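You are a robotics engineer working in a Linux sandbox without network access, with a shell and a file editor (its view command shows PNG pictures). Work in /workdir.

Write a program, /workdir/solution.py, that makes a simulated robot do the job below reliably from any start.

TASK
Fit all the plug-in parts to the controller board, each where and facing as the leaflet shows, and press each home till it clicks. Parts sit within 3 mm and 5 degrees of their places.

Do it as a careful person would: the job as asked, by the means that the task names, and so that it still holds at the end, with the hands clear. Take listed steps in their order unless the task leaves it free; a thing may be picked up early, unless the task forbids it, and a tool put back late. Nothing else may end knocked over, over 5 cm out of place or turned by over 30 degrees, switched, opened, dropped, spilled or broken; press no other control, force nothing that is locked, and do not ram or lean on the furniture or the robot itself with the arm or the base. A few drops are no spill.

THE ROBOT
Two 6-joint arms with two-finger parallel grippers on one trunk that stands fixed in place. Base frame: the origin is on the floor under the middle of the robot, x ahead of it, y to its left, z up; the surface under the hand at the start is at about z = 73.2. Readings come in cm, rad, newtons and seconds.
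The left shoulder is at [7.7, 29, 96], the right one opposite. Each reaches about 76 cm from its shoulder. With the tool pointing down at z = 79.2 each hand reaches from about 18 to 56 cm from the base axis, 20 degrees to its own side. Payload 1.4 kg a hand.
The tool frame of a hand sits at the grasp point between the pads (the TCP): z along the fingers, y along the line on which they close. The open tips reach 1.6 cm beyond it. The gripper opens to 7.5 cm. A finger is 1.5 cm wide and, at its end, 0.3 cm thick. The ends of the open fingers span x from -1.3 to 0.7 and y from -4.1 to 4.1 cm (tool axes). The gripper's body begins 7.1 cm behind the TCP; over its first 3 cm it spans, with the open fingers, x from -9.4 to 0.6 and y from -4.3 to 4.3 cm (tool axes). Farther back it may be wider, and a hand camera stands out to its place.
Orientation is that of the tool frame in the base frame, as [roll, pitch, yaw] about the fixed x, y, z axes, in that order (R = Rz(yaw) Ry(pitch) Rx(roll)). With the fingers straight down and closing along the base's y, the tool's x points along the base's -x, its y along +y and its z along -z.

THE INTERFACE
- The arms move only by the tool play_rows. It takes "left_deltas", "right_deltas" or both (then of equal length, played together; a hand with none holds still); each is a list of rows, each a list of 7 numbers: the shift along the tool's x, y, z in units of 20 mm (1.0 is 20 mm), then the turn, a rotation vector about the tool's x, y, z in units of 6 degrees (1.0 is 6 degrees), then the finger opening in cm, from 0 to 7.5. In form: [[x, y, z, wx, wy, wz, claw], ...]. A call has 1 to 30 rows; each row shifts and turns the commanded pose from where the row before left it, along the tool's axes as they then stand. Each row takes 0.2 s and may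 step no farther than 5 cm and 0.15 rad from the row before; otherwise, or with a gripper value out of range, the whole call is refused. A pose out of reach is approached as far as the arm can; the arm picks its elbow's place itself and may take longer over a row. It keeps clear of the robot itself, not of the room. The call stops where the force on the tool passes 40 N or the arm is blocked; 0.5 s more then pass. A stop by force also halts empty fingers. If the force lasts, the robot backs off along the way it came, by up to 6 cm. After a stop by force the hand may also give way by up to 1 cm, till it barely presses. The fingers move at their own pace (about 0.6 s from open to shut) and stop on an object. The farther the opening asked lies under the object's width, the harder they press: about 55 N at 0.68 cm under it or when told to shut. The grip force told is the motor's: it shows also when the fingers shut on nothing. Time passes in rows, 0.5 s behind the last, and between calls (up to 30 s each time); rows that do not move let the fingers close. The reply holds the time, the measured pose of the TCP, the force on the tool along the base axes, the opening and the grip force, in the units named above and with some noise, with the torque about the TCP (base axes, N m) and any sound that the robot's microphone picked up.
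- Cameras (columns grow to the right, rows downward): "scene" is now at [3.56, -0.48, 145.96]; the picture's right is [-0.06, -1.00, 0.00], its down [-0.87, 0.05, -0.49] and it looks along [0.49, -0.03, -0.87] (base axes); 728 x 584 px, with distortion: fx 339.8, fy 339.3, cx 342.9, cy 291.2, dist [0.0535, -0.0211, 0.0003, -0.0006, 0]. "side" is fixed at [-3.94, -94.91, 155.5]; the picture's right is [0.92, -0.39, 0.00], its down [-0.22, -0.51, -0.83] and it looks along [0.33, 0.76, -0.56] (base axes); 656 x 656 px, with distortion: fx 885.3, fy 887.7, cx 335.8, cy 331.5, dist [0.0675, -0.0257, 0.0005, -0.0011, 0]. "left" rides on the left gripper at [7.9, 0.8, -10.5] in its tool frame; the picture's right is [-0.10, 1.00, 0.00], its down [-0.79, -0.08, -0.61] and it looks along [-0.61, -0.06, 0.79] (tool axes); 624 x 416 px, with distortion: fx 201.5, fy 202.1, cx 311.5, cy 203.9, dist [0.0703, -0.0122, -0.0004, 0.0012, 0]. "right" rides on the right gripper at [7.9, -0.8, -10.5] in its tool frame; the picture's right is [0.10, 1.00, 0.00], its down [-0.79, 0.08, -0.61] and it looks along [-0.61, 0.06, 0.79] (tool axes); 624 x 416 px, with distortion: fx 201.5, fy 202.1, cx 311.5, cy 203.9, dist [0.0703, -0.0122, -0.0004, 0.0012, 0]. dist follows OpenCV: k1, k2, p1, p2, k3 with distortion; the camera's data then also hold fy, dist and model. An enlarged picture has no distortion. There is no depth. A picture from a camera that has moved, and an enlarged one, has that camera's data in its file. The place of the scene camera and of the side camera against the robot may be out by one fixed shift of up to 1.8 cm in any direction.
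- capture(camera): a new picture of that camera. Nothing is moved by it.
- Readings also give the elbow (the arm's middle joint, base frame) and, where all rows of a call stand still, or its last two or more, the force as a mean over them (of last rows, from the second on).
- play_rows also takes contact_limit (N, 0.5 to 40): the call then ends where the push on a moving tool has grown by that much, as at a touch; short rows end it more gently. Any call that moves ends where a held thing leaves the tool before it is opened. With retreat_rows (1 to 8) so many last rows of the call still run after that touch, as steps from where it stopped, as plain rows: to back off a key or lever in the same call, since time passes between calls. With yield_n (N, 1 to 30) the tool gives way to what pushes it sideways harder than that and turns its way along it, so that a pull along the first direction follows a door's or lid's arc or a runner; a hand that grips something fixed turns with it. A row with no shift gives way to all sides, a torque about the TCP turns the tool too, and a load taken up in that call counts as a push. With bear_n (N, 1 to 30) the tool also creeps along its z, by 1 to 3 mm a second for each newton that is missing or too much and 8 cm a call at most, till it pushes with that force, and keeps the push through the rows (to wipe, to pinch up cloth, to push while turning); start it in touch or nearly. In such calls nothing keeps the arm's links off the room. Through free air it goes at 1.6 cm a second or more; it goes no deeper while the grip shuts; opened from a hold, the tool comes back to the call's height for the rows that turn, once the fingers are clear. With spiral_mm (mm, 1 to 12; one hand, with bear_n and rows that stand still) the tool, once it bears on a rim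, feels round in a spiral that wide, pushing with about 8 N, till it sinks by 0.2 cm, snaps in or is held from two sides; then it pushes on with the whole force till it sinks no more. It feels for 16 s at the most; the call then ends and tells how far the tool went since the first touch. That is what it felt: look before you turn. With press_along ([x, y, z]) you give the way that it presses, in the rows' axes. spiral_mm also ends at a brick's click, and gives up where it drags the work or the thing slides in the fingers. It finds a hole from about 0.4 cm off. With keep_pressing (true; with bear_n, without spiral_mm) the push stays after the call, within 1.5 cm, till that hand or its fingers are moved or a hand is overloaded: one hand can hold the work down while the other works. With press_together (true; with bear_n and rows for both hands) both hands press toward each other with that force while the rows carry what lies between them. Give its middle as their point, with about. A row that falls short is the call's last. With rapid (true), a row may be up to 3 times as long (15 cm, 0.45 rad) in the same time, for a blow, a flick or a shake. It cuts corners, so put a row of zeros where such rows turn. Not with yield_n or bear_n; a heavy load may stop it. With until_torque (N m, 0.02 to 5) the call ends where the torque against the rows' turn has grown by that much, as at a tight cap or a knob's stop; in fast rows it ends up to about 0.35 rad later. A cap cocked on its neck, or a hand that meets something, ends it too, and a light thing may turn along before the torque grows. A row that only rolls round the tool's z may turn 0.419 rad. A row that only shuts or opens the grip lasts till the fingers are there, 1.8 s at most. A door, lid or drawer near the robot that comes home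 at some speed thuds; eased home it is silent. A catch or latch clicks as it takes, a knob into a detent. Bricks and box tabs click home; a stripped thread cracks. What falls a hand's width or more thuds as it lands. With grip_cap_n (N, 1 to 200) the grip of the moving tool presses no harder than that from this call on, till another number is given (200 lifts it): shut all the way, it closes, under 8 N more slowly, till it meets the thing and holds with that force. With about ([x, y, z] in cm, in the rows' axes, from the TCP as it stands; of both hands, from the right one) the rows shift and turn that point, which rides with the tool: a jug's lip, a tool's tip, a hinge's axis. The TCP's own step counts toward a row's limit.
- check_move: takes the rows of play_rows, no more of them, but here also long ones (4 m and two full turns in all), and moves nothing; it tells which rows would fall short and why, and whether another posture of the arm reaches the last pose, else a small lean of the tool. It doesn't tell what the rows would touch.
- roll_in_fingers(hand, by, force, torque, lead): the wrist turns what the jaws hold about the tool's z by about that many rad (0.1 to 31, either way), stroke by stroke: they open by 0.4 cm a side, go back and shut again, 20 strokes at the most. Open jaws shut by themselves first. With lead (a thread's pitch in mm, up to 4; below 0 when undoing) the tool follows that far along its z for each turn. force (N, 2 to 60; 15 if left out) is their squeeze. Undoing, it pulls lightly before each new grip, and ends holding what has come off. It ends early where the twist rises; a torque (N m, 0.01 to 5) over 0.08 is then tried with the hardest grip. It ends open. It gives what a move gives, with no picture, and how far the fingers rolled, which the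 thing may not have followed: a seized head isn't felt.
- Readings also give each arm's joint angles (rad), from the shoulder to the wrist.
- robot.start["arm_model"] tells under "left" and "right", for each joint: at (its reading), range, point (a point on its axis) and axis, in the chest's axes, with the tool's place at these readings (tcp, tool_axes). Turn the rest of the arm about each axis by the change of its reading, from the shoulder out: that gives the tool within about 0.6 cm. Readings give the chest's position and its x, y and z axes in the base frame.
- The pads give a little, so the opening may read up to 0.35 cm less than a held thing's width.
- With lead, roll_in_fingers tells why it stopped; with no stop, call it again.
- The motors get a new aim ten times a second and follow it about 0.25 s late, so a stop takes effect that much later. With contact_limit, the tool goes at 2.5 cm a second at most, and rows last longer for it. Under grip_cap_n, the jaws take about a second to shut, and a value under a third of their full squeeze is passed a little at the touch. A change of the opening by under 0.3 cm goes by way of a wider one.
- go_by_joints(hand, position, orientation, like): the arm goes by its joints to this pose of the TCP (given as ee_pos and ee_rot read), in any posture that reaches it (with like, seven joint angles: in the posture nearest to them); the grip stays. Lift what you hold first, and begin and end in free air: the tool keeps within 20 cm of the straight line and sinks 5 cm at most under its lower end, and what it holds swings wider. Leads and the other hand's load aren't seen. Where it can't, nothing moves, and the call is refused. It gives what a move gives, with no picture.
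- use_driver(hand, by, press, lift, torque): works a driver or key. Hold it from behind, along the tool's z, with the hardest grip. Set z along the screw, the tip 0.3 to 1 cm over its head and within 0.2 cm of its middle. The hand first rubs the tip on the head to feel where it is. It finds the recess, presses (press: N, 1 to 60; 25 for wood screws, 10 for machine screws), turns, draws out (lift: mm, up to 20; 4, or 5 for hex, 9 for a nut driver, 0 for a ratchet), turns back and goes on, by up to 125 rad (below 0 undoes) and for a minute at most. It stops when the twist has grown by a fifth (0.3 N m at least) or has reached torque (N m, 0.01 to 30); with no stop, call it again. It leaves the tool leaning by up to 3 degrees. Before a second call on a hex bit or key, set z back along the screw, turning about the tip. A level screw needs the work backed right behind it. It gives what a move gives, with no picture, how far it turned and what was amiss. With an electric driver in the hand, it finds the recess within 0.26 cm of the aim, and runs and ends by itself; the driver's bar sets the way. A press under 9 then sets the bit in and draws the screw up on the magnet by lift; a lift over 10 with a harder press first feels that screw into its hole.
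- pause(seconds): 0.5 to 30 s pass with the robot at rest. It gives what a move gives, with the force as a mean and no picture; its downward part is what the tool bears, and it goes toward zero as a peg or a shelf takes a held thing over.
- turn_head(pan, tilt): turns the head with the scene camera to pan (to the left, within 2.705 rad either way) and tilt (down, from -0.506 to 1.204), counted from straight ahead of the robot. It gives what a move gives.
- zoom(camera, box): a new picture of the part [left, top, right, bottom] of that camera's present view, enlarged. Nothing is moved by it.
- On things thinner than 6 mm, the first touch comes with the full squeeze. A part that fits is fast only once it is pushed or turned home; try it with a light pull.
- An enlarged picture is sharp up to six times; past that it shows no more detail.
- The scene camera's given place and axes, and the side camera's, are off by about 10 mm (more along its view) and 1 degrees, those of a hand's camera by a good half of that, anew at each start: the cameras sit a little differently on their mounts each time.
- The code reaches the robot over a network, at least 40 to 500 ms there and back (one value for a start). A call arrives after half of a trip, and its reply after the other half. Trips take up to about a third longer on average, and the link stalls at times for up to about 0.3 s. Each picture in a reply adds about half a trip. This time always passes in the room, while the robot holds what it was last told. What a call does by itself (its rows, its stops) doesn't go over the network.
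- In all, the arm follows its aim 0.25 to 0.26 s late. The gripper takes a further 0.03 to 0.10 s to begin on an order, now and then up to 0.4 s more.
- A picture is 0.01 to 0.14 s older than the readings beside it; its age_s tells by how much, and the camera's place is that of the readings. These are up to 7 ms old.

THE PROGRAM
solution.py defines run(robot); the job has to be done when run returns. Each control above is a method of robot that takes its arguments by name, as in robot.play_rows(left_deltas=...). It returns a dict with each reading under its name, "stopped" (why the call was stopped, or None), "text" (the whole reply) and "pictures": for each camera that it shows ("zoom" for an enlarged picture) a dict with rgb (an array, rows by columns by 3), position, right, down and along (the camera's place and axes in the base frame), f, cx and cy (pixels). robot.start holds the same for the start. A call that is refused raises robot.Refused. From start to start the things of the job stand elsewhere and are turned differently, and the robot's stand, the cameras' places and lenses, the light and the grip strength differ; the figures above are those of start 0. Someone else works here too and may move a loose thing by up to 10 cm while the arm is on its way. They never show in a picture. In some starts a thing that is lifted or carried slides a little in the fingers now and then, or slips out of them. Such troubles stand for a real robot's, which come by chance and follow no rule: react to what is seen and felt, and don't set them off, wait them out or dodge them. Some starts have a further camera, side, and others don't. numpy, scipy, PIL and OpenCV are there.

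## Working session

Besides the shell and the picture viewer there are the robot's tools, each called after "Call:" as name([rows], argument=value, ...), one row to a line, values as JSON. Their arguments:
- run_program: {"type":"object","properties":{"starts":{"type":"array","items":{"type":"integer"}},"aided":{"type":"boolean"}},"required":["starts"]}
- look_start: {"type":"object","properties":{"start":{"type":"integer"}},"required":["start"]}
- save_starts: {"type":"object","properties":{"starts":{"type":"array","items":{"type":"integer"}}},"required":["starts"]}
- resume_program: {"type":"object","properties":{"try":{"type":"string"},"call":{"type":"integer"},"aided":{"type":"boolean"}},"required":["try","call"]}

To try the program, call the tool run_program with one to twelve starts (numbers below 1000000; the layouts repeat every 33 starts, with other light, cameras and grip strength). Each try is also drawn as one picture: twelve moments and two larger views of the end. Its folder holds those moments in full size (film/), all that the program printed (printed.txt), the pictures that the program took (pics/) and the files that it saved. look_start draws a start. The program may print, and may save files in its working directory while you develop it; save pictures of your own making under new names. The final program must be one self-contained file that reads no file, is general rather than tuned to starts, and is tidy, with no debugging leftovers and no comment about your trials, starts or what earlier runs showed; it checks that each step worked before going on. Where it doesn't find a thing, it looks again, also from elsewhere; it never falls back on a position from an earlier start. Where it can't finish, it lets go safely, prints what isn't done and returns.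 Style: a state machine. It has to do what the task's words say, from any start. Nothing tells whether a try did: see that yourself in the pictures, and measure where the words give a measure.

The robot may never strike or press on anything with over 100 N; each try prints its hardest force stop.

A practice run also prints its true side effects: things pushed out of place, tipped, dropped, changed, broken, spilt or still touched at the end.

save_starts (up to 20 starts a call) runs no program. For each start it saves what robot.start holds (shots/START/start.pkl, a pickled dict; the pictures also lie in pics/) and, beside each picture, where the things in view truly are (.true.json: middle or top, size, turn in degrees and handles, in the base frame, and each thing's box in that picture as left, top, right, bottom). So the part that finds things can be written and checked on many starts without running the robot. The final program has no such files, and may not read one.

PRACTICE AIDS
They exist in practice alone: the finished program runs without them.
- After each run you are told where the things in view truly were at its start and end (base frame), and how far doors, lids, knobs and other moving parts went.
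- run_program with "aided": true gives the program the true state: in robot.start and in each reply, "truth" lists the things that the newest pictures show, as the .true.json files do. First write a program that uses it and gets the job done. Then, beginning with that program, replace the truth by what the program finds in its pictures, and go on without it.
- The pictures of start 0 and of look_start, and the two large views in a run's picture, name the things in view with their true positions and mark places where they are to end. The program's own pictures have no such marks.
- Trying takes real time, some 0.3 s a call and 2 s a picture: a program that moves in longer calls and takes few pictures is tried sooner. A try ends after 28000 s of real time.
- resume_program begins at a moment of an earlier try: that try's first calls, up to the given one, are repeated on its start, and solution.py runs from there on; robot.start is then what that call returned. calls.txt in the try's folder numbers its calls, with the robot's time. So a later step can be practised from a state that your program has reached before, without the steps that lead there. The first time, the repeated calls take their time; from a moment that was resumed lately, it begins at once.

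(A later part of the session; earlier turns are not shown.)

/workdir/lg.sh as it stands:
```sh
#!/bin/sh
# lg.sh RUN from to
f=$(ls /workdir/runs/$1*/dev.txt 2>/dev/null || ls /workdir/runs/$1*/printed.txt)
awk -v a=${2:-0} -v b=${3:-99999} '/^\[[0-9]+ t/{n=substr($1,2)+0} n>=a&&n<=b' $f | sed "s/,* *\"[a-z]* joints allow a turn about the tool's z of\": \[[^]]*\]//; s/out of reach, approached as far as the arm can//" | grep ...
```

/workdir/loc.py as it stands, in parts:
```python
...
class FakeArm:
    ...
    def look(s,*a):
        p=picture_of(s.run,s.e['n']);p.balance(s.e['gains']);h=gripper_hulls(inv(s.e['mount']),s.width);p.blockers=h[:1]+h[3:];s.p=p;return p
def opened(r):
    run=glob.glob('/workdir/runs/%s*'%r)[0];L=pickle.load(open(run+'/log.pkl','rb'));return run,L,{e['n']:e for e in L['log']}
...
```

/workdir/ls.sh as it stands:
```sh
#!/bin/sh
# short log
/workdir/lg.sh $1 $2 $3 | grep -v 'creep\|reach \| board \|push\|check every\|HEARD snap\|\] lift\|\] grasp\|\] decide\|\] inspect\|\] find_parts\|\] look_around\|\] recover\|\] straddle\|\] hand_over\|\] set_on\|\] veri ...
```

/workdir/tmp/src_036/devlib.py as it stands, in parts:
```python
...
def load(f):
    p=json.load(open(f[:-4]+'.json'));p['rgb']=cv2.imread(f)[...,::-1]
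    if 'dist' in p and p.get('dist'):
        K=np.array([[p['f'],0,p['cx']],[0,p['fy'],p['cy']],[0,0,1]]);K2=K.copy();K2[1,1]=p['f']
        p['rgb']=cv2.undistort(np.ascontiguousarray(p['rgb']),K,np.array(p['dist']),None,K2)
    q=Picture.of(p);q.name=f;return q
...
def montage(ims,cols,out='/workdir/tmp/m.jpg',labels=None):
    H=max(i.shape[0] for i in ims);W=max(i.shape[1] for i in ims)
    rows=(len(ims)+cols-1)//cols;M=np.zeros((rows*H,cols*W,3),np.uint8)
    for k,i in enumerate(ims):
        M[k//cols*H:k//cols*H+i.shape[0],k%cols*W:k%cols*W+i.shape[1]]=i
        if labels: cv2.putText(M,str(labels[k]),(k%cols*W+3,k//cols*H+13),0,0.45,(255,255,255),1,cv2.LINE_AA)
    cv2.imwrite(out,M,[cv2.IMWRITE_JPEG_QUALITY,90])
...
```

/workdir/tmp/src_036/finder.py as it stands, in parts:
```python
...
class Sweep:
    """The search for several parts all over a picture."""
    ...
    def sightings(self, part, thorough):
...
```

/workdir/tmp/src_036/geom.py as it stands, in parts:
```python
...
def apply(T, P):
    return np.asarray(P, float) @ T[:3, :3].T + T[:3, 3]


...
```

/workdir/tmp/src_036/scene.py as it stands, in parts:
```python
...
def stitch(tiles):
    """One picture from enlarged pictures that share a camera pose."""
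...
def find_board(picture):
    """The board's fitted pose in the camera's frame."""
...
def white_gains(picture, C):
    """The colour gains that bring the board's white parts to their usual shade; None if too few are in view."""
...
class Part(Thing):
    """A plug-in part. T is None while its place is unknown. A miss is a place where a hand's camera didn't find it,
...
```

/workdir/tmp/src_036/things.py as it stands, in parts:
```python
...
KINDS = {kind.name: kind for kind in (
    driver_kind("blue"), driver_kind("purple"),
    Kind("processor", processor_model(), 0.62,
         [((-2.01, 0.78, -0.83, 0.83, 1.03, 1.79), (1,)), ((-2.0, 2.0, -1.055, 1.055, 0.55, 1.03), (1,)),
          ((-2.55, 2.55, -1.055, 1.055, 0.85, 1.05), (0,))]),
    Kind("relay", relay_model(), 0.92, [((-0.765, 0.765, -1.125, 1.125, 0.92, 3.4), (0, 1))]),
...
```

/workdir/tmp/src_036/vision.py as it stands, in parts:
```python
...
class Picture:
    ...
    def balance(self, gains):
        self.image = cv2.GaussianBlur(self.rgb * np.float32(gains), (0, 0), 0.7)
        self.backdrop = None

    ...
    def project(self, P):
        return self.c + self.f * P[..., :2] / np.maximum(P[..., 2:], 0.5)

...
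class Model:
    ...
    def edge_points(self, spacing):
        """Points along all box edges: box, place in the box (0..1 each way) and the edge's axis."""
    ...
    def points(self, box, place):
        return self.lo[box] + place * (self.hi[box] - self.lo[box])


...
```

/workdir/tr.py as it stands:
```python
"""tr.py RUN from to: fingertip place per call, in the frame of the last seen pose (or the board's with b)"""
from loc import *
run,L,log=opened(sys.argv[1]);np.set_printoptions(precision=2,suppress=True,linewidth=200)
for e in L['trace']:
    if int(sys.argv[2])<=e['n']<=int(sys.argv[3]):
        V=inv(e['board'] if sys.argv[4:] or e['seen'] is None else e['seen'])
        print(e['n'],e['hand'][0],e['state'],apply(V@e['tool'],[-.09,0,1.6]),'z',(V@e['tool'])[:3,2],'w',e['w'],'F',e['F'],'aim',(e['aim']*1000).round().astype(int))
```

```bash
cd /workdir; cat > tmp/f7.py <<'E'
"""f7.py RUN kind: replays the first survey and the search for a kind"""
import sys;sys.path.insert(0,'/workdir')
from loc import *
def survey(run,k=0):
    F=sorted(glob.glob(run+'/pics/*zoom.png'),key=lambda f:int(os.path.basename(f).split('_')[0]))
    p=stitch([load(f) for f in F[:8]]);f=find_board(p);p.balance(white_gains(p,f.T));return p,f.T
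if __name__=='__main__':
    run,L,log=opened(sys.argv[1]);p,C=survey(run);b=L['bench'];cam=b.board.T@inv(C)
    cv2.imwrite('/workdir/tmp/m.jpg',p.rgb[...,::-1])
    sw=Sweep(p,cam,b,[],85.0);part=Part(KINDS[sys.argv[2]])
    for th in (False,True):
        for s in sw.sightings(part,th): print(th,apply(s.T,part.model.centre).round(1),'%.2f %.2f %.2f'%(s.areas,s.edges,s.score),s.T[2,2].round(2))
E
python tmp/f7.py 036_start68 "red fuse"; python -c "
import cv2;im=cv2.imread('/workdir/tmp/m.jpg');print(im.shape);cv2.imwrite('/workdir/tmp/m.jpg',cv2.resize(im,None,fx=.6,fy=.6,interpolation=cv2.INTER_AREA))"
```

```text
False [21.1 36.7 74. ] 0.18 0.47 0.60 0.11
False [61.4 23.5 74.1] 0.14 0.50 0.58 0.85
False [33.8 14.4 74. ] 0.15 0.60 0.69 0.92
True [32.4 -9.3 74. ] 0.12 0.52 0.58 0.31
True [ 48.6 -26.9  74.2] -0.11 0.25 0.08 0.55
True [28.8 14.5 74. ] -0.09 0.16 0.07 0.02
True [ 70.2 -46.1  73.2] -0.12 0.05 -0.07 0.04
True [26.9 13.6 74.1] -0.12 0.11 -0.07 -0.14
(1132, 2713, 3)
```

View /workdir/tmp/m.jpg

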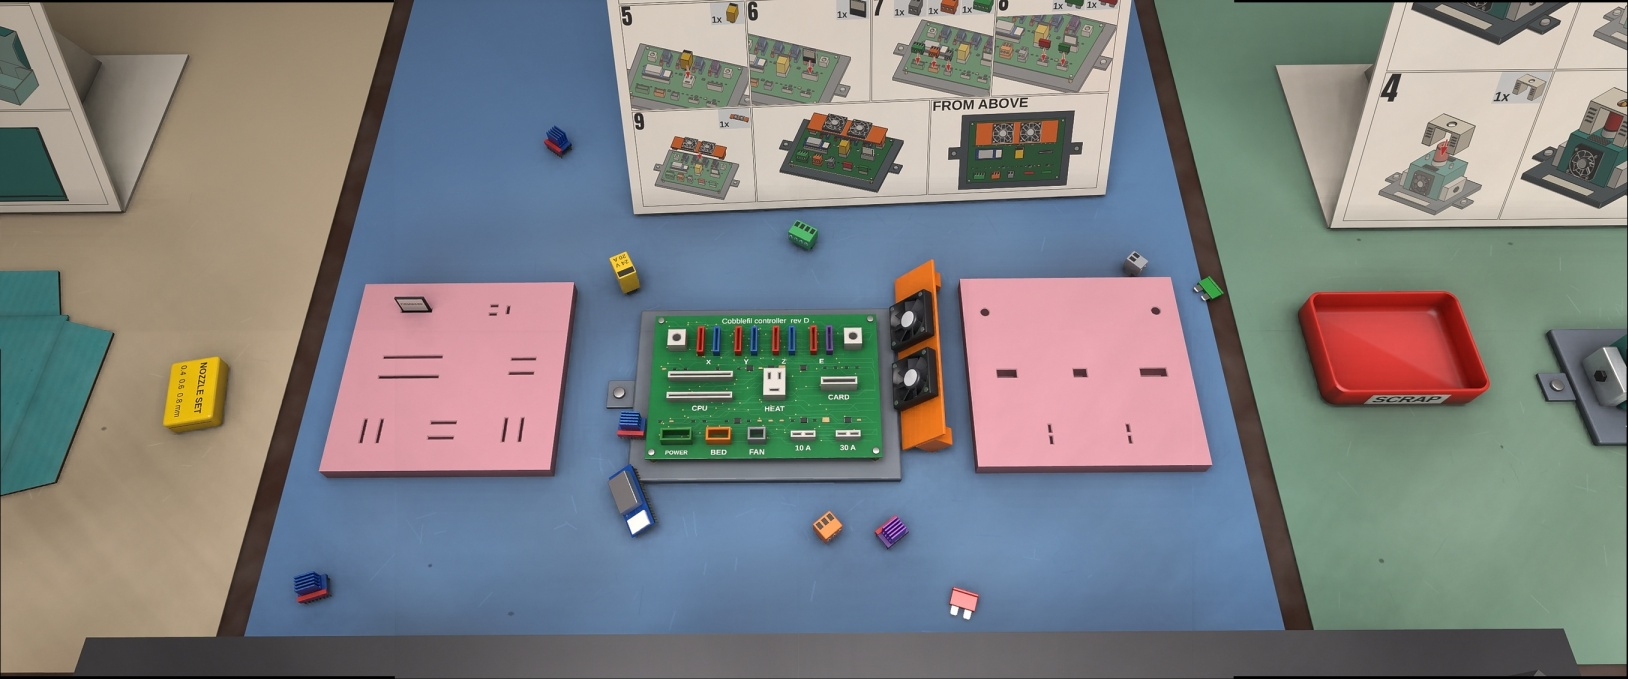

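```bash
cd /workdir; ./lg.sh 036_start80 495 580 | grep -v "extra\|look_around\|find_parts\|choose" | cut -c1-150 | head -50; ./ls.sh 036_start80 900 1400 | grep -v "extra" | grep "plan\|TROUBLE\|locate\|next\|STOP" | cut -c1-130 | head -60
```

```text
[497 t776 r739] verify grey plug
   #498 board 0.51 [ 0.2  0.2 -0.1] [-0.02 -0.1  -0.16]
   #498 home 0.85 [-0.1 -0.1 -0. ] [0.02 0.01 0.05]
Fitted the grey plug (FAN).
[498 t776 r741] approach red fuse
   plan 9.6 r x+75+ tip[0.0, 0.02, 0.87] pass > y+15- tip[0.03, 0.0, 1.57] gap 0.26 3.0 [32. -0. 85.]
   #500 locate 1.59 [-0.9  1.6 -0.7] [ 0.22  0.15 -0.31]
   plan 10.9 r x+60+ tip[0.0, -0.11, 0.56] pass > y+15- tip[0.03, 0.0, 1.57] gap 0.26 1.6 [32. -0. 85.]
[500 t782 r748] straddle red fuse
   #501 check every row is in reach
   reach 5 calls [ 1.2   0.2  -1.18]
[506 t790 r752] nestle red fuse
   creep False 6
   #515 near 0.51 dz -0.20
TROUBLE the fingers don't get down beside the red fuse
[515 t799 r758] recover red fuse
[527 t807 r774] approach red fuse
   plan 13.1 r x+75+ tip[0.0, 0.02, 1.1] pass > y+0- tip[0.11, 0.0, 1.43] gap 0.18 3.0 [38. -0. 86.]
   #529 locate 1.62 [0.2 0.  0.1] [ 0.23  0.13 -0.33]
   plan 13.1 r x+75+ tip[0.0, 0.02, 1.1] pass > y+0- tip[0.11, 0.0, 1.43] gap 0.18 3.0 [38. -0. 86.]
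[529 t816 r782] straddle red fuse
   #530 check every row is in reach
   reach 5 calls [ 0.79  0.06 -0.62]
[535 t824 r787] nestle red fuse
   creep False 6
   #544 near 0.67 dz -0.20
TROUBLE the fingers don't get down beside the red fuse
[544 t832 r793] recover red fuse
[556 t839 r807] approach red fuse
   plan 14.4 r x+60+ tip[0.0, -0.11, 0.56] pass > y+15- tip[0.03, 0.0, 1.57] gap 0.26 1.6 [32. -0. 85.]
   #558 locate 1.21 [-0.1  0.4  0.4] [ 0.17  0.21 -0.27]
   plan 14.4 r x+60+ tip[0.0, -0.11, 0.56] pass > y+15- tip[0.03, 0.0, 1.57] gap 0.26 1.6 [32. -0. 85.]
[558 t850 r816] straddle red fuse
   #559 check every row is in reach
   reach 5 calls [ 0.64  0.07 -0.83]
[564 t859 r821] nestle red fuse
   creep False 6
   #573 near 0.52 dz -0.21
TROUBLE the fingers don't get down beside the red fuse
[573 t868 r826] recover red fuse
TROUBLE the fingers don't get down beside the red fuse
 plan 37.6 r x+75+ tip[0.0, 0.02, 1.1] pass > y+0- tip[0.11, 0.0, 1.43] gap 0.18 3.0 [38. -0. 86.]
 #925 locate 1.63 [ 0.8 -0.2 0.6] [ 0.23 0.17 -0.36]
 plan 37.6 r x+75+ tip[0.0, 0.02, 1.1] pass > y+0- tip[0.11, 0.0, 1.43] gap 0.18 3.0 [38. -0. 86.]
TROUBLE the fingers don't get down beside the red fuse
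 plan 38.9 r x+60+ tip[0.0, -0.11, 0.56] pass > y+15- tip[0.03, 0.0, 1.57] gap 0.26 1.6 [32. -0. 85.]
 #953 locate 1.23 [-0.6 0.4 -0.2] [ 0.17 0.14 -0.28]
 plan 38.9 r x+60+ tip[0.0, -0.11, 0.56] pass > y+15- tip[0.03, 0.0, 1.57] gap 0.26 1.6 [32. -0. 85.]
 next 12.9 r x+60+ tip[0.0, -0.08, 0.77] pass > y+15- tip[0.03, 0.0, 1.35] gap 0.14 1.6 [32. -0. 85.]
 next 0.9 l y+15- tip[0.07, 0.02, 1.27] fit
 plan 9.9 r x-75- tip[0.0, -0.02, 0.64] pass > y+15- tip[0.03, 0.0, 1.35] gap 0.26 3.0 [38. -0. 86.]
 #1008 locate 1.70 [0.1 0.8 0.5] [ 0.39 -0.01 -0.4 ]
 plan 11.0 r x-75- tip[0.0, -0.02, 0.87] pass > y+15- tip[0.03, 0.0, 1.57] gap 0.26 3.0 [38. -0. 86.]
TROUBLE the fingers missed the green fuse
 plan 13.4 r x-60- tip[0.0, 0.11, 0.56] pass > y+15- tip[0.03, 0.0, 1.57] gap 0.26 1.6 [38. -0. 86.]
 #1095 locate 1.45 [-0.1 0.4 -0. ] [ 0.37 -0.02 -0.25]
 plan 13.4 r x-60- tip[0.0, 0.11, 0.56] pass > y+15- tip[0.03, 0.0, 1.57] gap 0.26 1.6 [38. -0. 86.]
TROUBLE the fingers missed the green fuse
 plan 14.5 r x-75- tip[0.0, -0.02, 0.87] pass > y+15- tip[0.03, 0.0, 1.57] gap 0.26 3.0 [38. -0. 86.]
 #1182 locate 1.66 [-0.3 -0.2 -0.3] [ 0.38 -0.05 -0.36]
 plan 14.5 r x-75- tip[0.0, -0.02, 0.87] pass > y+15- tip[0.03, 0.0, 1.57] gap 0.26 3.0 [38. -0. 86.]
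TROUBLE the fingers missed the green fuse
 plan 16.9 r x-60- tip[0.0, 0.11, 0.56] pass > y+15- tip[0.03, 0.0, 1.57] gap 0.26 1.6 [38. -0. 86.]
 #1269 locate 1.42 [0.2 0.3 0.1] [ 0.35 -0.02 -0.25]
 plan 16.9 r x-60- tip[0.0, 0.11, 0.56] pass > y+15- tip[0.03, 0.0, 1.57] gap 0.26 1.6 [38. -0. 86.]
 next 8.5 r x-60- tip[-0.01, 0.11, 0.49] pass > y-15+ tip[-0.03, 0.0, 1.57] gap 0.27 1.7 [31. 0. 85.]
 next 1.1 l y-15+ tip[-0.0, -0.02, 1.53] fit
TROUBLE the hand doesn't get over the socket
 plan 11.9 l x+105- tip[0.0, 0.02, 0.81] pass > y+15- tip[0.03, 0.0, 1.57] gap 0.26 2.8 [37. 1. 86.]
 #1344 locate 1.53 [-0. 0.6 -0.3] [ 0.22 -0.35 -0.24]
 plan 11.9 l x+105- tip[0.0, 0.02, 0.81] pass > y+15- tip[0.03, 0.0, 1.57] gap 0.26 2.8 [37. 1. 86.]
 next 9.3 l x+105- tip[0.02, 0.1, 0.82] pass > y+15- tip[0.03, 0.0, 1.57] gap 0.24 2.7 [37. 1. 86.]
```

```bash
cd /workdir; python tr.py 036_start80 500 516 | cut -c1-170; python view.py 036_start80 m.jpg 520 3 w500 w515 w544 w1008 w1095 w953; grep -n "^5\(0[2-9]\|1[0-2]\)" runs/036_start80/calls.txt | cut -c1-200
```

```text
502 r straddle [ 0.17 -1.33  2.76] z [ 0.    0.9  -0.44] w 3.17 F [-4. -1. 19.] aim [  -4   48   23 -125  -21   15]
503 r straddle [ 0.18 -1.34  2.77] z [ 0.    0.9  -0.44] w 3.2 F [-5. -0. 18.] aim [  -4   51   19 -117  -22  -22]
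504 r straddle [ 0.2  -1.33  2.76] z [ 0.    0.9  -0.44] w 3.2 F [-6. -1. 17.] aim [  -5   54    9 -107  -10  -11]
505 r straddle [ 0.2  -1.33  2.77] z [ 0.    0.9  -0.44] w 3.2 F [-7. -1. 17.] aim [  -5   56    9 -110  -10  -11]
506 r straddle [ 0.2  -1.33  2.77] z [ 0.    0.9  -0.44] w 3.2 F [-6.  0. 17.] aim [  -5   59    9 -113  -10  -11]
507 r nestle [ 0.13 -1.33  2.8 ] z [ 0.    0.9  -0.44] w 3.2 F [-5. -0. 12.] aim [  -3   20    7 -149  -10  -12]
508 r nestle [ 0.14 -1.34  2.79] z [ 0.    0.89 -0.45] w 3.2 F [-4. -1. 12.] aim [  -3   20    2 -147  -23  -10]
509 r nestle [ 0.15 -1.33  2.81] z [ 0.    0.89 -0.45] w 3.2 F [-6. -0. 11.] aim [  -4   17    2 -158  -24  -10]
510 r nestle [ 0.11 -1.33  2.81] z [ 0.    0.89 -0.45] w 3.2 F [-6. -0. 12.] aim [  -2   17    2 -161  -24  -10]
511 r nestle [ 0.19 -1.32  2.79] z [ 0.    0.89 -0.45] w 3.2 F [-5. -1. 12.] aim [  -4   16    3 -162  -31  -10]
512 r nestle [ 0.16 -1.33  2.79] z [ 0.    0.89 -0.45] w 3.2 F [-6. -1. 11.] aim [  -3   17    1 -161  -29  -11]
513 r nestle [ 0.13 -1.33  2.73] z [ 0.    0.89 -0.45] w 3.2 F [-7. -0. 19.] aim [ -3  79   1 -18 -12 -10]
514 r nestle [ 0.01 -1.36  2.69] z [ 0.    0.89 -0.45] w 3.2 F [-3.  1. 16.] aim [ 3 65 16 38  2  2]
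516 r recover [ 0.39 -1.37  2.69] z [ 0.01  0.89 -0.45] w 3.87 F [-3.  1. 16.] aim [ 0 66 15 38 12  0]
502:502 786.1 s play_rows
503:503 787.4 s play_rows
504:504 788.4 s play_rows
505:505 789.4 s play_rows
506:506 790.4 s play_rows
507:507 791.4 s play_rows
508:508 792.3 s play_rows
509:509 793.3 s play_rows
510:510 794.3 s play_rows
511:511 795.5 s play_rows
512:512 796.4 s play_rows
```

View /workdir/tmp/m.jpg

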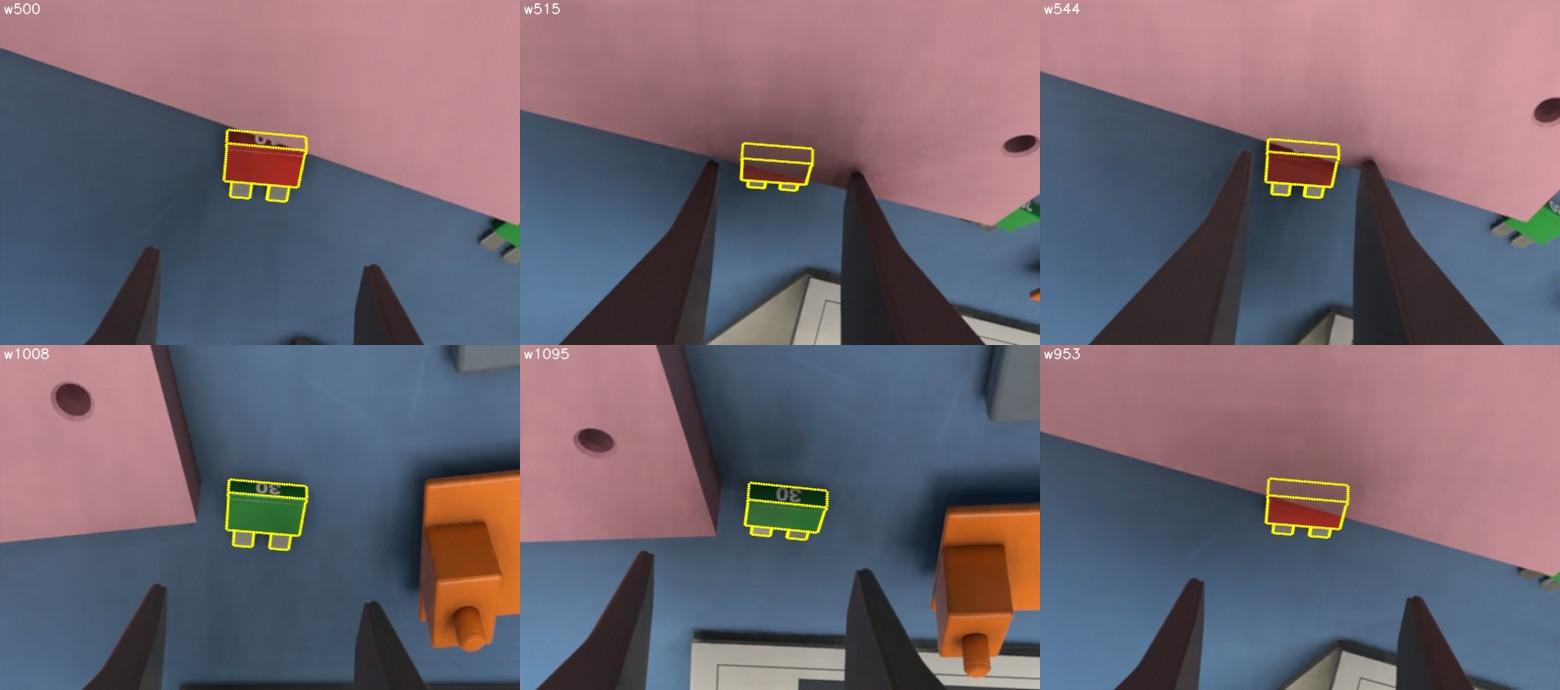

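```bash
cd /workdir; cat tr.py; python tr.py 036_start80 527 534 b| cut -c1-170; python - <<'E'
import sys;sys.path.insert(0,'/workdir')
from loc import *
run,L,log=opened('036_start80');b=L['bench']
for f in b.foams: print(f.middle,f.model.low,f.model.high,f.T[:3,3])
for t in L['trace']:
    if 527<=t['n']<=533 and t['hand']=='right': print(t['n'],apply(t['tool'],[-.09,0,1.6]).round(2),t['tool'][:3,2].round(2),t['q'].round(2))
print(apply(log[529]['found'],KINDS['red fuse'].model.centre), apply(log[529]['found'],[0,0,1.1]))
E
sed -n 1,200p src/arms.py
```

```text
"""tr.py RUN from to: fingertip place per call, in the frame of the last seen pose (or the board's with b)"""
from loc import *
run,L,log=opened(sys.argv[1]);np.set_printoptions(precision=2,suppress=True,linewidth=200)
for e in L['trace']:
    if int(sys.argv[2])<=e['n']<=int(sys.argv[3]):
        V=inv(e['board'] if sys.argv[4:] or e['seen'] is None else e['seen'])
        print(e['n'],e['hand'][0],e['state'],apply(V@e['tool'],[-.09,0,1.6]),'z',(V@e['tool'])[:3,2],'w',e['w'],'F',e['F'],'aim',(e['aim']*1000).round().astype(int))
528 r approach [22.36 10.2   2.26] z [-0.04  0.16 -0.99] w 3.87 F [-0.  0.  2.] aim [  6  22  12 -25 -17 -12]
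531 r straddle [22.33 10.36 -0.67] z [-0.04  0.15 -0.99] w 2.64 F [-7. -3.  8.] aim [  3  42 -25 -64 -10  21]
532 r straddle [22.3  10.37 -0.66] z [-0.04  0.15 -0.99] w 2.64 F [-6. -2.  8.] aim [  2  44 -25 -65 -10  21]
533 r straddle [22.23 10.36 -0.67] z [-0.04  0.14 -0.99] w 2.64 F [-5. -2.  7.] aim [  0  43 -12 -69 -12  11]
534 r straddle [22.28 10.37 -0.67] z [-0.04  0.15 -0.99] w 2.64 F [-7. -2.  9.] aim [  1  48 -14 -67  18  11]
[33.4  23.7  73.99] [-8.81 -8.3   0.  ] [8.81 8.3  1.5 ] [33.4  23.7  73.24]
[ 33.3  -26.4   73.99] [-8.8 -8.3  0. ] [8.8 8.3 1.5] [ 33.3  -26.4   73.24]
528 [ 42.04 -23.68  77.56] [ 0.16  0.04 -0.99] [ 0.18  0.56  1.88  0.53 -0.02 -0.11]
531 [ 42.19 -23.65  74.63] [ 0.15  0.04 -0.99] [ 0.18  0.65  1.87  0.47 -0.02 -0.1 ]
532 [ 42.21 -23.62  74.64] [ 0.15  0.04 -0.99] [ 0.18  0.65  1.87  0.47 -0.02 -0.1 ]
533 [ 42.2  -23.56  74.63] [ 0.14  0.04 -0.99] [ 0.18  0.65  1.87  0.47 -0.02 -0.1 ]
[ 43.56 -23.33  73.13] [ 43.43 -23.36  73.14]
from things import *

# ---------------------------------------------------------------- an arm: its errors, its moves and its camera

STIFFNESS = np.array([80.0, 80.0, 80.0, 10.0, 10.0, 10.0])
FRICTION_LAG = np.array([0.0085, 0.027, 0.019, 0.02, 0.017, 0.016])
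LAG_BIAS = np.array([0.0, -0.004, -0.003, 0.0, 0.0, 0.0])
FLEX = 0.055
LINK_WEIGHTS = np.array([13.7, 9.8, 4.4, 3.9, 5.9])
HAND_PICTURE = np.array([624, 416])
# An arm's errors: joint offsets, play against the motor's pull, sag per N m, the camera's turn about the TCP, the TCP's shift.
OFFSET, PLAY, SAG, TURN, SHIFT = (slice(a, b) for a, b in ((0, 6), (6, 12), (12, 18), (18, 21), (21, 24)))
ERROR_MEAN = np.concatenate([np.zeros(6), [0.0025, 0.0, 0.0, 0.0, 0.001, 0.0003],
                             [0, 0.0008, 0.0005, 0.004, 0.004, 0], np.zeros(6)])
ERROR_SPREAD = np.concatenate([[0.015, 0.015, 0.02, 0.05, 0.05, 0.06], np.full(6, 0.001),
                               [1e-6, 0.0006, 0.0006, 0.004, 0.004, 1e-6], np.full(3, 0.012), np.full(3, 0.1)])


def gravity_torque(hand, q):
    T, points, axes = arm_chain(hand, q)
    centres = np.vstack([(points[1:4] + points[2:5]) / 2, points[4], apply(T, (-4.4, 0, -9))])
    arm = centres[None] - points[:, None]
    torque = (axes[:, None, 1] * arm[..., 0] - axes[:, None, 0] * arm[..., 1]) * LINK_WEIGHTS / 100
    return np.triu(torque, -1).sum(1)


def point_jacobian(hand, q, point):
    """How a point that rides on the tool (base frame) moves with each joint; 3 x 6."""
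    _, points, axes = arm_chain(hand, q)
    return np.cross(axes, point - points).T


class Stance:
    """What an arm's motors read at one moment, and what they were told."""

    def __init__(self, hand, read, aim):
        self.hand, self.read, self.aim = hand, read, aim
        self.pull = np.tanh((aim - read) / (0.7 * FRICTION_LAG))
        self.load = gravity_torque(hand, read)

    def joints(self, errors):
        give = errors[PLAY] * self.pull + FLEX * (self.aim - self.read)
        return self.read + errors[OFFSET] - give + errors[SAG] * self.load

    def tool(self, errors):
        return forward(self.hand, self.joints(errors)) @ pose(None, errors[SHIFT])


class Arm:
    """One arm. Its joint angles and poses are the true ones, as far as its errors are known."""

    def __init__(self, robot, hand):
        self.robot, self.hand, self.partner = robot, hand, None
        self.errors = ERROR_MEAN.copy()
        self.lag = LAG_BIAS + [-FRICTION_LAG, FRICTION_LAG]
        self.claw, self.adrift, self.sounds = 7.5, False, ""
        self.told = read_pose(robot.start, hand)
        self.aim = inverse(hand, self.told)
        self.hear(robot.start)
        own = robot.start["pictures"][hand]
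        self.lens = own["f"], np.array([own["cx"], own["cy"]])
        self.mount = self.told_mount = inv(self.told) @ Picture.of(own).T
        self.gains = 1.0

    def hear(self, reply):
        self.reply = reply
        self.sounds += str(reply.get("heard", ""))
        coarse, fine = joints_of(reply, self.hand), inverse(self.hand, read_pose(reply, self.hand))
        self.stance = Stance(self.hand, fine if np.abs(fine - coarse).max() < 0.004 else coarse, self.aim)
        self.width = reply[self.hand + "_gripper_width"]

    @property
    def joints(self):
        return self.stance.joints(self.errors)

    @property
    def tool(self):
        return self.stance.tool(self.errors)

    def camera_on_tool(self, errors=None):
        return pose(rot((self.errors if errors is None else errors)[TURN])) @ self.mount

    def camera(self, stance=None, errors=None):
        errors = self.errors if errors is None else errors
        return (stance or self.stance).tool(errors) @ self.camera_on_tool(errors)

    def solve(self, T, least_bend=LEAST_BEND):
        return inverse(self.hand, T @ pose(None, -self.errors[SHIFT]), least_bend)

    def body_room(self, q):
        """The room between hand and body at one or many joint angles, truly and as the robot reckons it."""
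        return np.minimum(body_room(self.hand, forward(self.hand, q)) + 1, body_room(self.hand, forward(self.hand, q - self.errors[OFFSET])))

    def motor_angles(self, q):
        return q - self.errors[OFFSET] - self.errors[SAG] * gravity_torque(self.hand, q)

    def load_lag(self, q):
        """How much more than usual the shoulder lags under its load."""
        return 0.002 * (gravity_torque(self.hand, q)[1] - 8.5) * np.eye(6)[1]

    def lead(self, q, way):
        """How far the aim must lie beyond the joints to keep them going the given ways (-1 or 1 each)."""
        return (1 + FLEX) * np.where(way > 0, self.lag[1], self.lag[0]) + (self.errors[PLAY] + self.load_lag(q)) * way

    def rows_to(self, aims, claws):
        """The rows that give the motors these aims."""
        rows, told, last = [], self.told, self.aim
        for aim, opening in zip(aims, claws):
            aim = np.clip(aim, JOINT_LOW + 0.01, JOINT_HIGH - 0.01)
            aim[2] = max(aim[2], 0.12 - FOREARM_BEND)
            n = int((np.abs(aim - last) @ (55, 55, 50, 25, 18, 5)) / 14.5 + np.abs(aim - last).sum() / 1.5) + 1
            n = max(n, int(angle_between(forward(self.hand, aim), told) / 0.36) + 1)
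            for k in range(1, n + 1):
                T = forward(self.hand, last + (aim - last) * k / n)
                step, told = inv(told) @ T, T
                rows.append([*(step[:3, 3] / 2).tolist(), *(rotvec(step) / math.radians(6)).tolist(), float(opening)])
            last = aim
        return rows, last

    def play(self, aims, claw=None, **options):
        """Give the motors these aims, a row each."""
        claws = np.broadcast_to(self.claw if claw is None else claw, len(aims))
        rows, self.aim = self.rows_to(aims, claws)
        self.told, self.claw = forward(self.hand, self.aim), float(claws[-1])
        if any(np.linalg.norm(row[:3]) > 2.45 or np.linalg.norm(row[3:6]) > 1.4 for row in rows):
            options["rapid"] = True
        for k in range(0, len(rows), 30):
            reply = self.robot.play_rows(**{self.hand + "_deltas": rows[k:k + 30]}, **options)
            if reply["stopped"] or "out of reach" in reply["text"]:
                self.halted(reply)
                if reply["stopped"]:
                    self.partner.halted(reply)
                else:
                    self.jump(self.aim + self.lag.mean(0))
                break
            self.hear(reply)

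    def halted(self, reply):
        """Take in that the robot has set the commanded pose to the measured one."""
        self.told, self.aim, self.adrift = read_pose(reply, self.hand), joints_of(reply, self.hand), True
        self.hear(reply)

    def allows(self, path):
        """Whether the robot would let the arm go through these joint angles."""
        rows = self.rows_to([self.motor_angles(q) for q in path], [self.claw] * len(path))[0]
        return len(rows) > 30 or "would fall short" not in self.robot.check_move(**{self.hand + "_deltas": rows})["text"]

    def jump(self, aim):
        """Go to an aim by the robot's own planner, if it can; that also puts the commanded pose beyond doubt."""
        T = forward(self.hand, aim)
        try:
            reply = self.robot.go_by_joints(hand=self.hand, position=T[:3, 3].tolist(),
                                            orientation=Rotation.from_matrix(T[:3, :3]).as_euler("xyz").tolist())
        except self.robot.Refused:
            return
        self.aim, self.told, self.adrift = np.array(aim, float), T, False
        self.hear(reply)

    def move(self, path, claw=None, pace=1.0, rest=1, **options):
        """Go through the joint angles of a path, leading each joint by its friction, and ease to rest."""
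        q, aims = self.joints, []
        begin, lead = q, np.clip(self.aim - self.motor_angles(q), *(0.6 * self.lag))
        for goal in path:
            A, B = forward(self.hand, q), forward(self.hand, goal)
            n = int(max(np.linalg.norm(B[:3, 3] - A[:3, 3]) / 4.5, np.abs(goal - q).max() / 0.2) / pace) + 1
            way = np.where(np.abs(goal - q) > 0.002, np.sign(goal - q), 0)
            lead = np.where(way == 0, lead, self.lead(goal, way))
            steps = np.append(np.arange(1, n), n - np.array((0.4, 0.1, 0) if rest and goal is path[-1] else (0,)))
            aims += [self.motor_angles(q + (goal - q) * k / n) + lead for k in steps]
            begin, q = q, goal
        self.play(aims + aims[-1:] * rest, claw, **options)
        self.learn_lag(np.where(np.abs(q - begin) > 0.01, way, 0) * (rest > 0))

    @property
    def strained(self):
        """Whether a joint is farther from its aim than friction explains."""
        return np.any(np.abs(self.aim - self.stance.read - self.lag.mean(0)) > 2.2 * FRICTION_LAG + 0.012)

    def creep(self, wanted, tries=10):
        """Nudge single joints till wanted(), the change that each still needs, is zero. True if it got there."""
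        extra = np.zeros(6)
        for _ in range(tries):
            change, q = wanted(), self.joints
            if not change.any():
                return True
            way = np.sign(change)
            extra = np.where(extra * way > 0, extra, 0)
            easy = self.stance.read + np.clip(self.aim - self.stance.read, *(0.6 * self.lag))
            aim = np.where(way == 0, easy, self.motor_angles(q + change) + self.lead(q, way) + extra)
            self.play([aim, aim])
            extra = np.where((self.joints - q) * way < 0.4 * np.abs(change), extra + 0.0025 * way, 0)
        return not wanted().any()

    def push(self, q, point, force, rows=2):
        """Exert a force (base axes) at a point, about the joint angles q."""
        torque = point_jacobian(self.hand, q, point).T @ np.asarray(force, float) / 100
        aim = self.motor_angles(q) + self.lag.mean(0) + torque / STIFFNESS
        self.play([(self.aim + aim) / 2] + [aim] * rows)

    def reach(self, goal, within=np.inf, **options):
```

```bash
cd /workdir; sed -n 200,245p src/arms.py; ./lg.sh 036_start80 1006 1085 | grep -v "extra\|look_around\|find_parts\|choose" | cut -c1-150 | head -42;  python tr.py 036_start80 1010 1030 | cut -c1-170
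```

```text
    def reach(self, goal, within=np.inf, **options):
        """Go straight to a tool pose, and make up for a miss of more than so much, with the wrist where it can."""
        def wanted():
            miss, changes = goal[:3, 3] - self.tool[:3, 3], []
            J = point_jacobian(self.hand, self.joints, self.tool[:3, 3])
            for joints in ([], [3, 4], [1, 3, 4], [2, 3, 4], [0, 3, 4]):
                used = J * np.isin(range(6), joints)
                change = np.linalg.solve(used.T @ used + 3 * np.eye(6), used.T @ miss)
                left = np.linalg.norm(miss - J @ change)
                changes.append((left + 10 * np.abs(change).max(), change))
                if left < within and len(joints) < 3:
                    changes = changes[-1:]
                    break
            change = min(changes, key=lambda c: c[0])[1]
            return np.where(np.abs(change) * np.linalg.norm(J, axis=0) > 0.05, change, 0)

        self.move(self.line(goal), **options)
        if within < np.inf and np.linalg.norm(self.tool[:3, 3] - goal[:3, 3]) > 0.7:
            self.move([self.solve(goal)])
        self.creep(wanted, 3)

    def learn_lag(self, way):
        lag = self.aim - self.stance.read - self.load_lag(self.joints) * way
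        for j in np.flatnonzero(way):
            if 0.3 < lag[j] * way[j] / FRICTION_LAG[j] < 2.0:
                self.lag[int(way[j] > 0), j] += 0.15 * (lag[j] - self.lag[int(way[j] > 0), j])

    def line(self, goal, step=1.5):
        """Joint angles along the straight way to a tool pose."""
        start = self.tool
        n = int(max(np.linalg.norm(goal[:3, 3] - start[:3, 3]) / step, angle_between(start, goal) / 0.1)) + 1
        return [self.solve(blend(start, goal, k / n)) for k in range(1, n + 1)]

    def grip(self, claw, rows=3, **options):
        self.play([self.aim] * rows, claw, **options)

    def shut(self, force):
        self.grip(0.0, 4, grip_cap_n=force)

    def holds(self, width, over=0.5):
        """Whether the fingers have stopped on something of about this width."""
        return max(width - 0.6, 0.25 * width) < self.width < width + over

    def look(self, target=None, zoom=3.0):
        """An enlarged picture of the hand's camera around a point (base frame), with the fingers as blockers."""
        f, centre = self.lens
[1008 t1415 r1474] straddle green fuse
   #1009 check every row is in reach
   reach 5 calls [ 0.36 -0.32 -0.61]
[1014 t1423 r1479] nestle green fuse
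   creep False 6
   #1023 near 0.91 dz -0.16
      tip [0.35 1.16 1.43] slid [-0.25  0.03  0.29]
   reach 5 calls [ 0.28 -0.43 -0.75]
   creep False 6
   #1037 near 0.72 dz -0.15
      tip [0.33 1.16 1.45] slid [-0.03  0.    0.04]
   reach 5 calls [ 0.37 -0.31 -0.72]
   creep False 6
   #1051 near 0.72 dz -0.18
      tip [0.31 1.14 1.43] slid [-0.04  0.01  0.05]
   reach 5 calls [ 0.32 -0.34 -0.7 ]
   creep False 6
   #1065 near 0.73 dz -0.18
      tip [0.3  1.14 1.45] slid [-0.03  0.    0.03]
   reach 5 calls [ 0.35 -0.27 -0.7 ]
   creep False 6
   #1079 near 0.73 dz -0.18
      tip [0.3  1.15 1.44] slid [-0.03  0.    0.03]
[1080 t1490 r1519] grasp green fuse
   #1081 shut 0.00 0.2
TROUBLE the fingers missed the green fuse
[1081 t1492 r1520] recover green fuse
1010 r straddle [0.35 1.37 1.72] z [ 0.01 -0.97 -0.24] w 2.38 F [-8. -2.  8.] aim [ -7  44 -20 -58  -9 -10]
1011 r straddle [0.37 1.39 1.64] z [ 0.01 -0.97 -0.24] w 2.38 F [-2. -1. 12.] aim [ -2  45  19 -60  21  22]
1012 r straddle [0.36 1.38 1.66] z [ 0.01 -0.97 -0.24] w 2.38 F [-3. -1. 11.] aim [ -2  50   7 -51  12  13]
1013 r straddle [0.4  1.38 1.63] z [ 0.01 -0.97 -0.24] w 2.38 F [-4. -1. 11.] aim [ -2  52   7 -54  11  11]
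1014 r straddle [0.34 1.37 1.66] z [ 0.01 -0.97 -0.24] w 2.38 F [-4. -1. 11.] aim [ -2  54   8 -57 -18  12]
1015 r nestle [0.45 1.37 1.61] z [ 0.01 -0.97 -0.24] w 2.38 F [-3.  0.  8.] aim [ -1  22   8 -79  23  11]
1016 r nestle [0.44 1.38 1.61] z [ 0.01 -0.97 -0.24] w 2.38 F [-2.  0.  7.] aim [ -1  21   7 -80  13  11]
1017 r nestle [0.41 1.4  1.67] z [ 0.01 -0.97 -0.24] w 2.38 F [-2. -0.  7.] aim [ -2  22   6 -84  11  10]
1018 r nestle [0.37 1.41 1.69] z [ 0.01 -0.97 -0.24] w 2.38 F [-1.  0.  7.] aim [ -3  21   6 -86  11  11]
1019 r nestle [0.42 1.41 1.66] z [ 0.01 -0.97 -0.24] w 2.38 F [-0. -0.  7.] aim [ -2  20   7 -90  24  10]
1020 r nestle [0.42 1.4  1.66] z [ 0.01 -0.97 -0.24] w 2.38 F [-3. -1.  7.] aim [ -2  21   6 -90  13  10]
1021 r nestle [0.37 1.36 1.61] z [ 0.02 -0.97 -0.24] w 2.37 F [-4. -2. 15.] aim [ -2  82  13 -20  10  10]
1022 r nestle [0.28 1.36 1.68] z [ 0.01 -0.97 -0.24] w 2.37 F [-2. -0. 12.] aim [-3 66 16 -2  3  2]
1024 r nestle [0.38 1.2  1.45] z [ 0.02 -0.97 -0.24] w 2.38 F [-2. -1. 11.] aim [ -1  48  23 -67   5  23]
1025 r nestle [0.43 1.2  1.4 ] z [ 0.02 -0.97 -0.24] w 2.38 F [ 1. -0. 12.] aim [  1  49  25 -67   6  22]
1026 r nestle [0.34 1.17 1.45] z [ 0.01 -0.97 -0.24] w 2.38 F [-3. -2. 12.] aim [  0  56   9 -51 -19  13]
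1027 r nestle [0.38 1.18 1.42] z [ 0.01 -0.97 -0.24] w 2.38 F [-2. -1. 12.] aim [  0  57  11 -58 -11  12]
1028 r nestle [0.45 1.22 1.42] z [ 0.01 -0.97 -0.23] w 2.38 F [-4. -2. 12.] aim [  2  62   9 -59 -16  12]
1029 r nestle [0.4  1.18 1.46] z [ 0.01 -0.97 -0.23] w 2.39 F [-2. -1.  8.] aim [  1  24   9 -68 -22  11]
1030 r nestle [0.42 1.18 1.45] z [ 0.01 -0.97 -0.23] w 2.39 F [-3. -2.  8.] aim [  1  23   8 -70 -20  11]
```

```bash
cd /workdir; sed -n 60,135p src/scene.py; python - <<'E'
import sys;sys.path.insert(0,'/workdir')
from loc import *
run,L,log=opened('036_start80');b=L['bench'];ims=[]
for n in (500,1008,1095):
    e=log[n];p=FakeArm(run,e).look();im=p.rgb[...,::-1].copy();m=KINDS[e['kind']].model
    d=apply(e['found'],m.centre)-apply(e['T'],m.centre);print(d)
    for f in b.foams:
        P=f.model.points(*f.model.edge_points(0.2)[:2]);Q=apply(inv(e['camera'])@f.T,P)
        for q in p.project(Q[Q[:,2]>3]): cv2.circle(im,(int(q[0]),int(q[1])),1,(0,255,255),-1)
    ims.append(im)
montage(ims,3)
E
```

```text
    return 200 / np.median(rgb[(level >= np.percentile(level, 55)) & (level <= np.percentile(level, 90))], axis=0)


def grid(low, high, step):
    return np.stack(np.meshgrid(*(np.arange(a, b, step) for a, b in zip(low, high))), -1)


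def within(picture, model, C, uv):
    corners = picture.project(apply(C, model.outline))
    return np.all((uv >= corners.min(0)) & (uv <= corners.max(0)), axis=-1)


class Relief:
    """A map of the greatest height over each spot of the table."""

    LOW, SHAPE, CELL = np.array([5.0, -68.0]), (820, 1360), 0.1

    def __init__(self, heights):
        self.heights, self.grown = heights, {}

    def with_things(self, things):
        heights = self.heights.copy()
        for thing in things:
            window, tops = thing.tops()
            np.maximum(heights[window], tops, out=heights[window])
        return Relief(heights)

    def heights_at(self, x, y, margin=0.0):
        """The greatest height within a margin of each spot."""
        if margin not in self.grown:
            n = 2 * round(margin / self.CELL) + 1
            self.grown[margin] = cv2.dilate(self.heights, cv2.getStructuringElement(cv2.MORPH_ELLIPSE, (n, n))).ravel()
        rows, columns = (np.clip((v - float(low)) / self.CELL, 0, n - 1).astype(np.int32)
                         for v, low, n in zip((x, y), self.LOW, self.SHAPE))
        return self.grown[margin][rows * self.SHAPE[1] + columns]

    def at(self, P, margin=0.0):
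        return self.heights_at(P[..., 0], P[..., 1], margin)


class Thing:
    """A model at a pose T; that of a rough thing tells only what room it takes, not how it looks."""

    def __init__(self, model, T, rough=False):
        self.model, self.T, self.rough, self.mapped = model, T, rough, (None,)

    @property
    def middle(self):
        return apply(self.T, self.model.centre)

    def tops(self):
        """The window of the relief map that the thing covers, and its heights there."""
        if self.mapped[0] is not self.T:
            cells = (apply(self.T, self.model.outline)[:, :2] - Relief.LOW) / Relief.CELL
            low, high = (np.clip(c, 0, Relief.SHAPE).astype(int) for c in (cells.min(0), cells.max(0) + 1))
            spots = Relief.LOW + (grid(low, high, 1).transpose(1, 0, 2) + 0.5) * Relief.CELL
            eye = self.middle + (0, 0, 500)
            rays = np.concatenate([(spots - eye[:2]) / 500, -np.ones(spots.shape[:2] + (1,))], -1)
            depth = self.model.depths(shifted(self.T, -eye), rays.reshape(-1, 3)).reshape(spots.shape[:2])
            self.mapped = self.T, np.s_[low[0]:high[0], low[1]:high[1]], (eye[2] - depth).astype(np.float32)
        return self.mapped[1:]


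class Part(Thing):
    """A plug-in part. T is None while its place is unknown. A miss is a place where a hand's camera didn't find it,
    and that camera's place. A failed grasp is an arm and a family of grasps; a pass that was tried is two families."""

    def __init__(self, kind):
        super().__init__(kind.model, None)
        self.kind, self.score, self.moves = kind, 0.0, 0
        self.misses, self.failed_grasps, self.passes = [], [], []

    def missed_from(self, place):
        return [eye for spot, eye in self.misses if np.linalg.norm(spot - place) < 1.5]


[ 0.22  0.15 -0.31]
[ 0.39 -0.01 -0.4 ]
[ 0.37 -0.02 -0.25]
```

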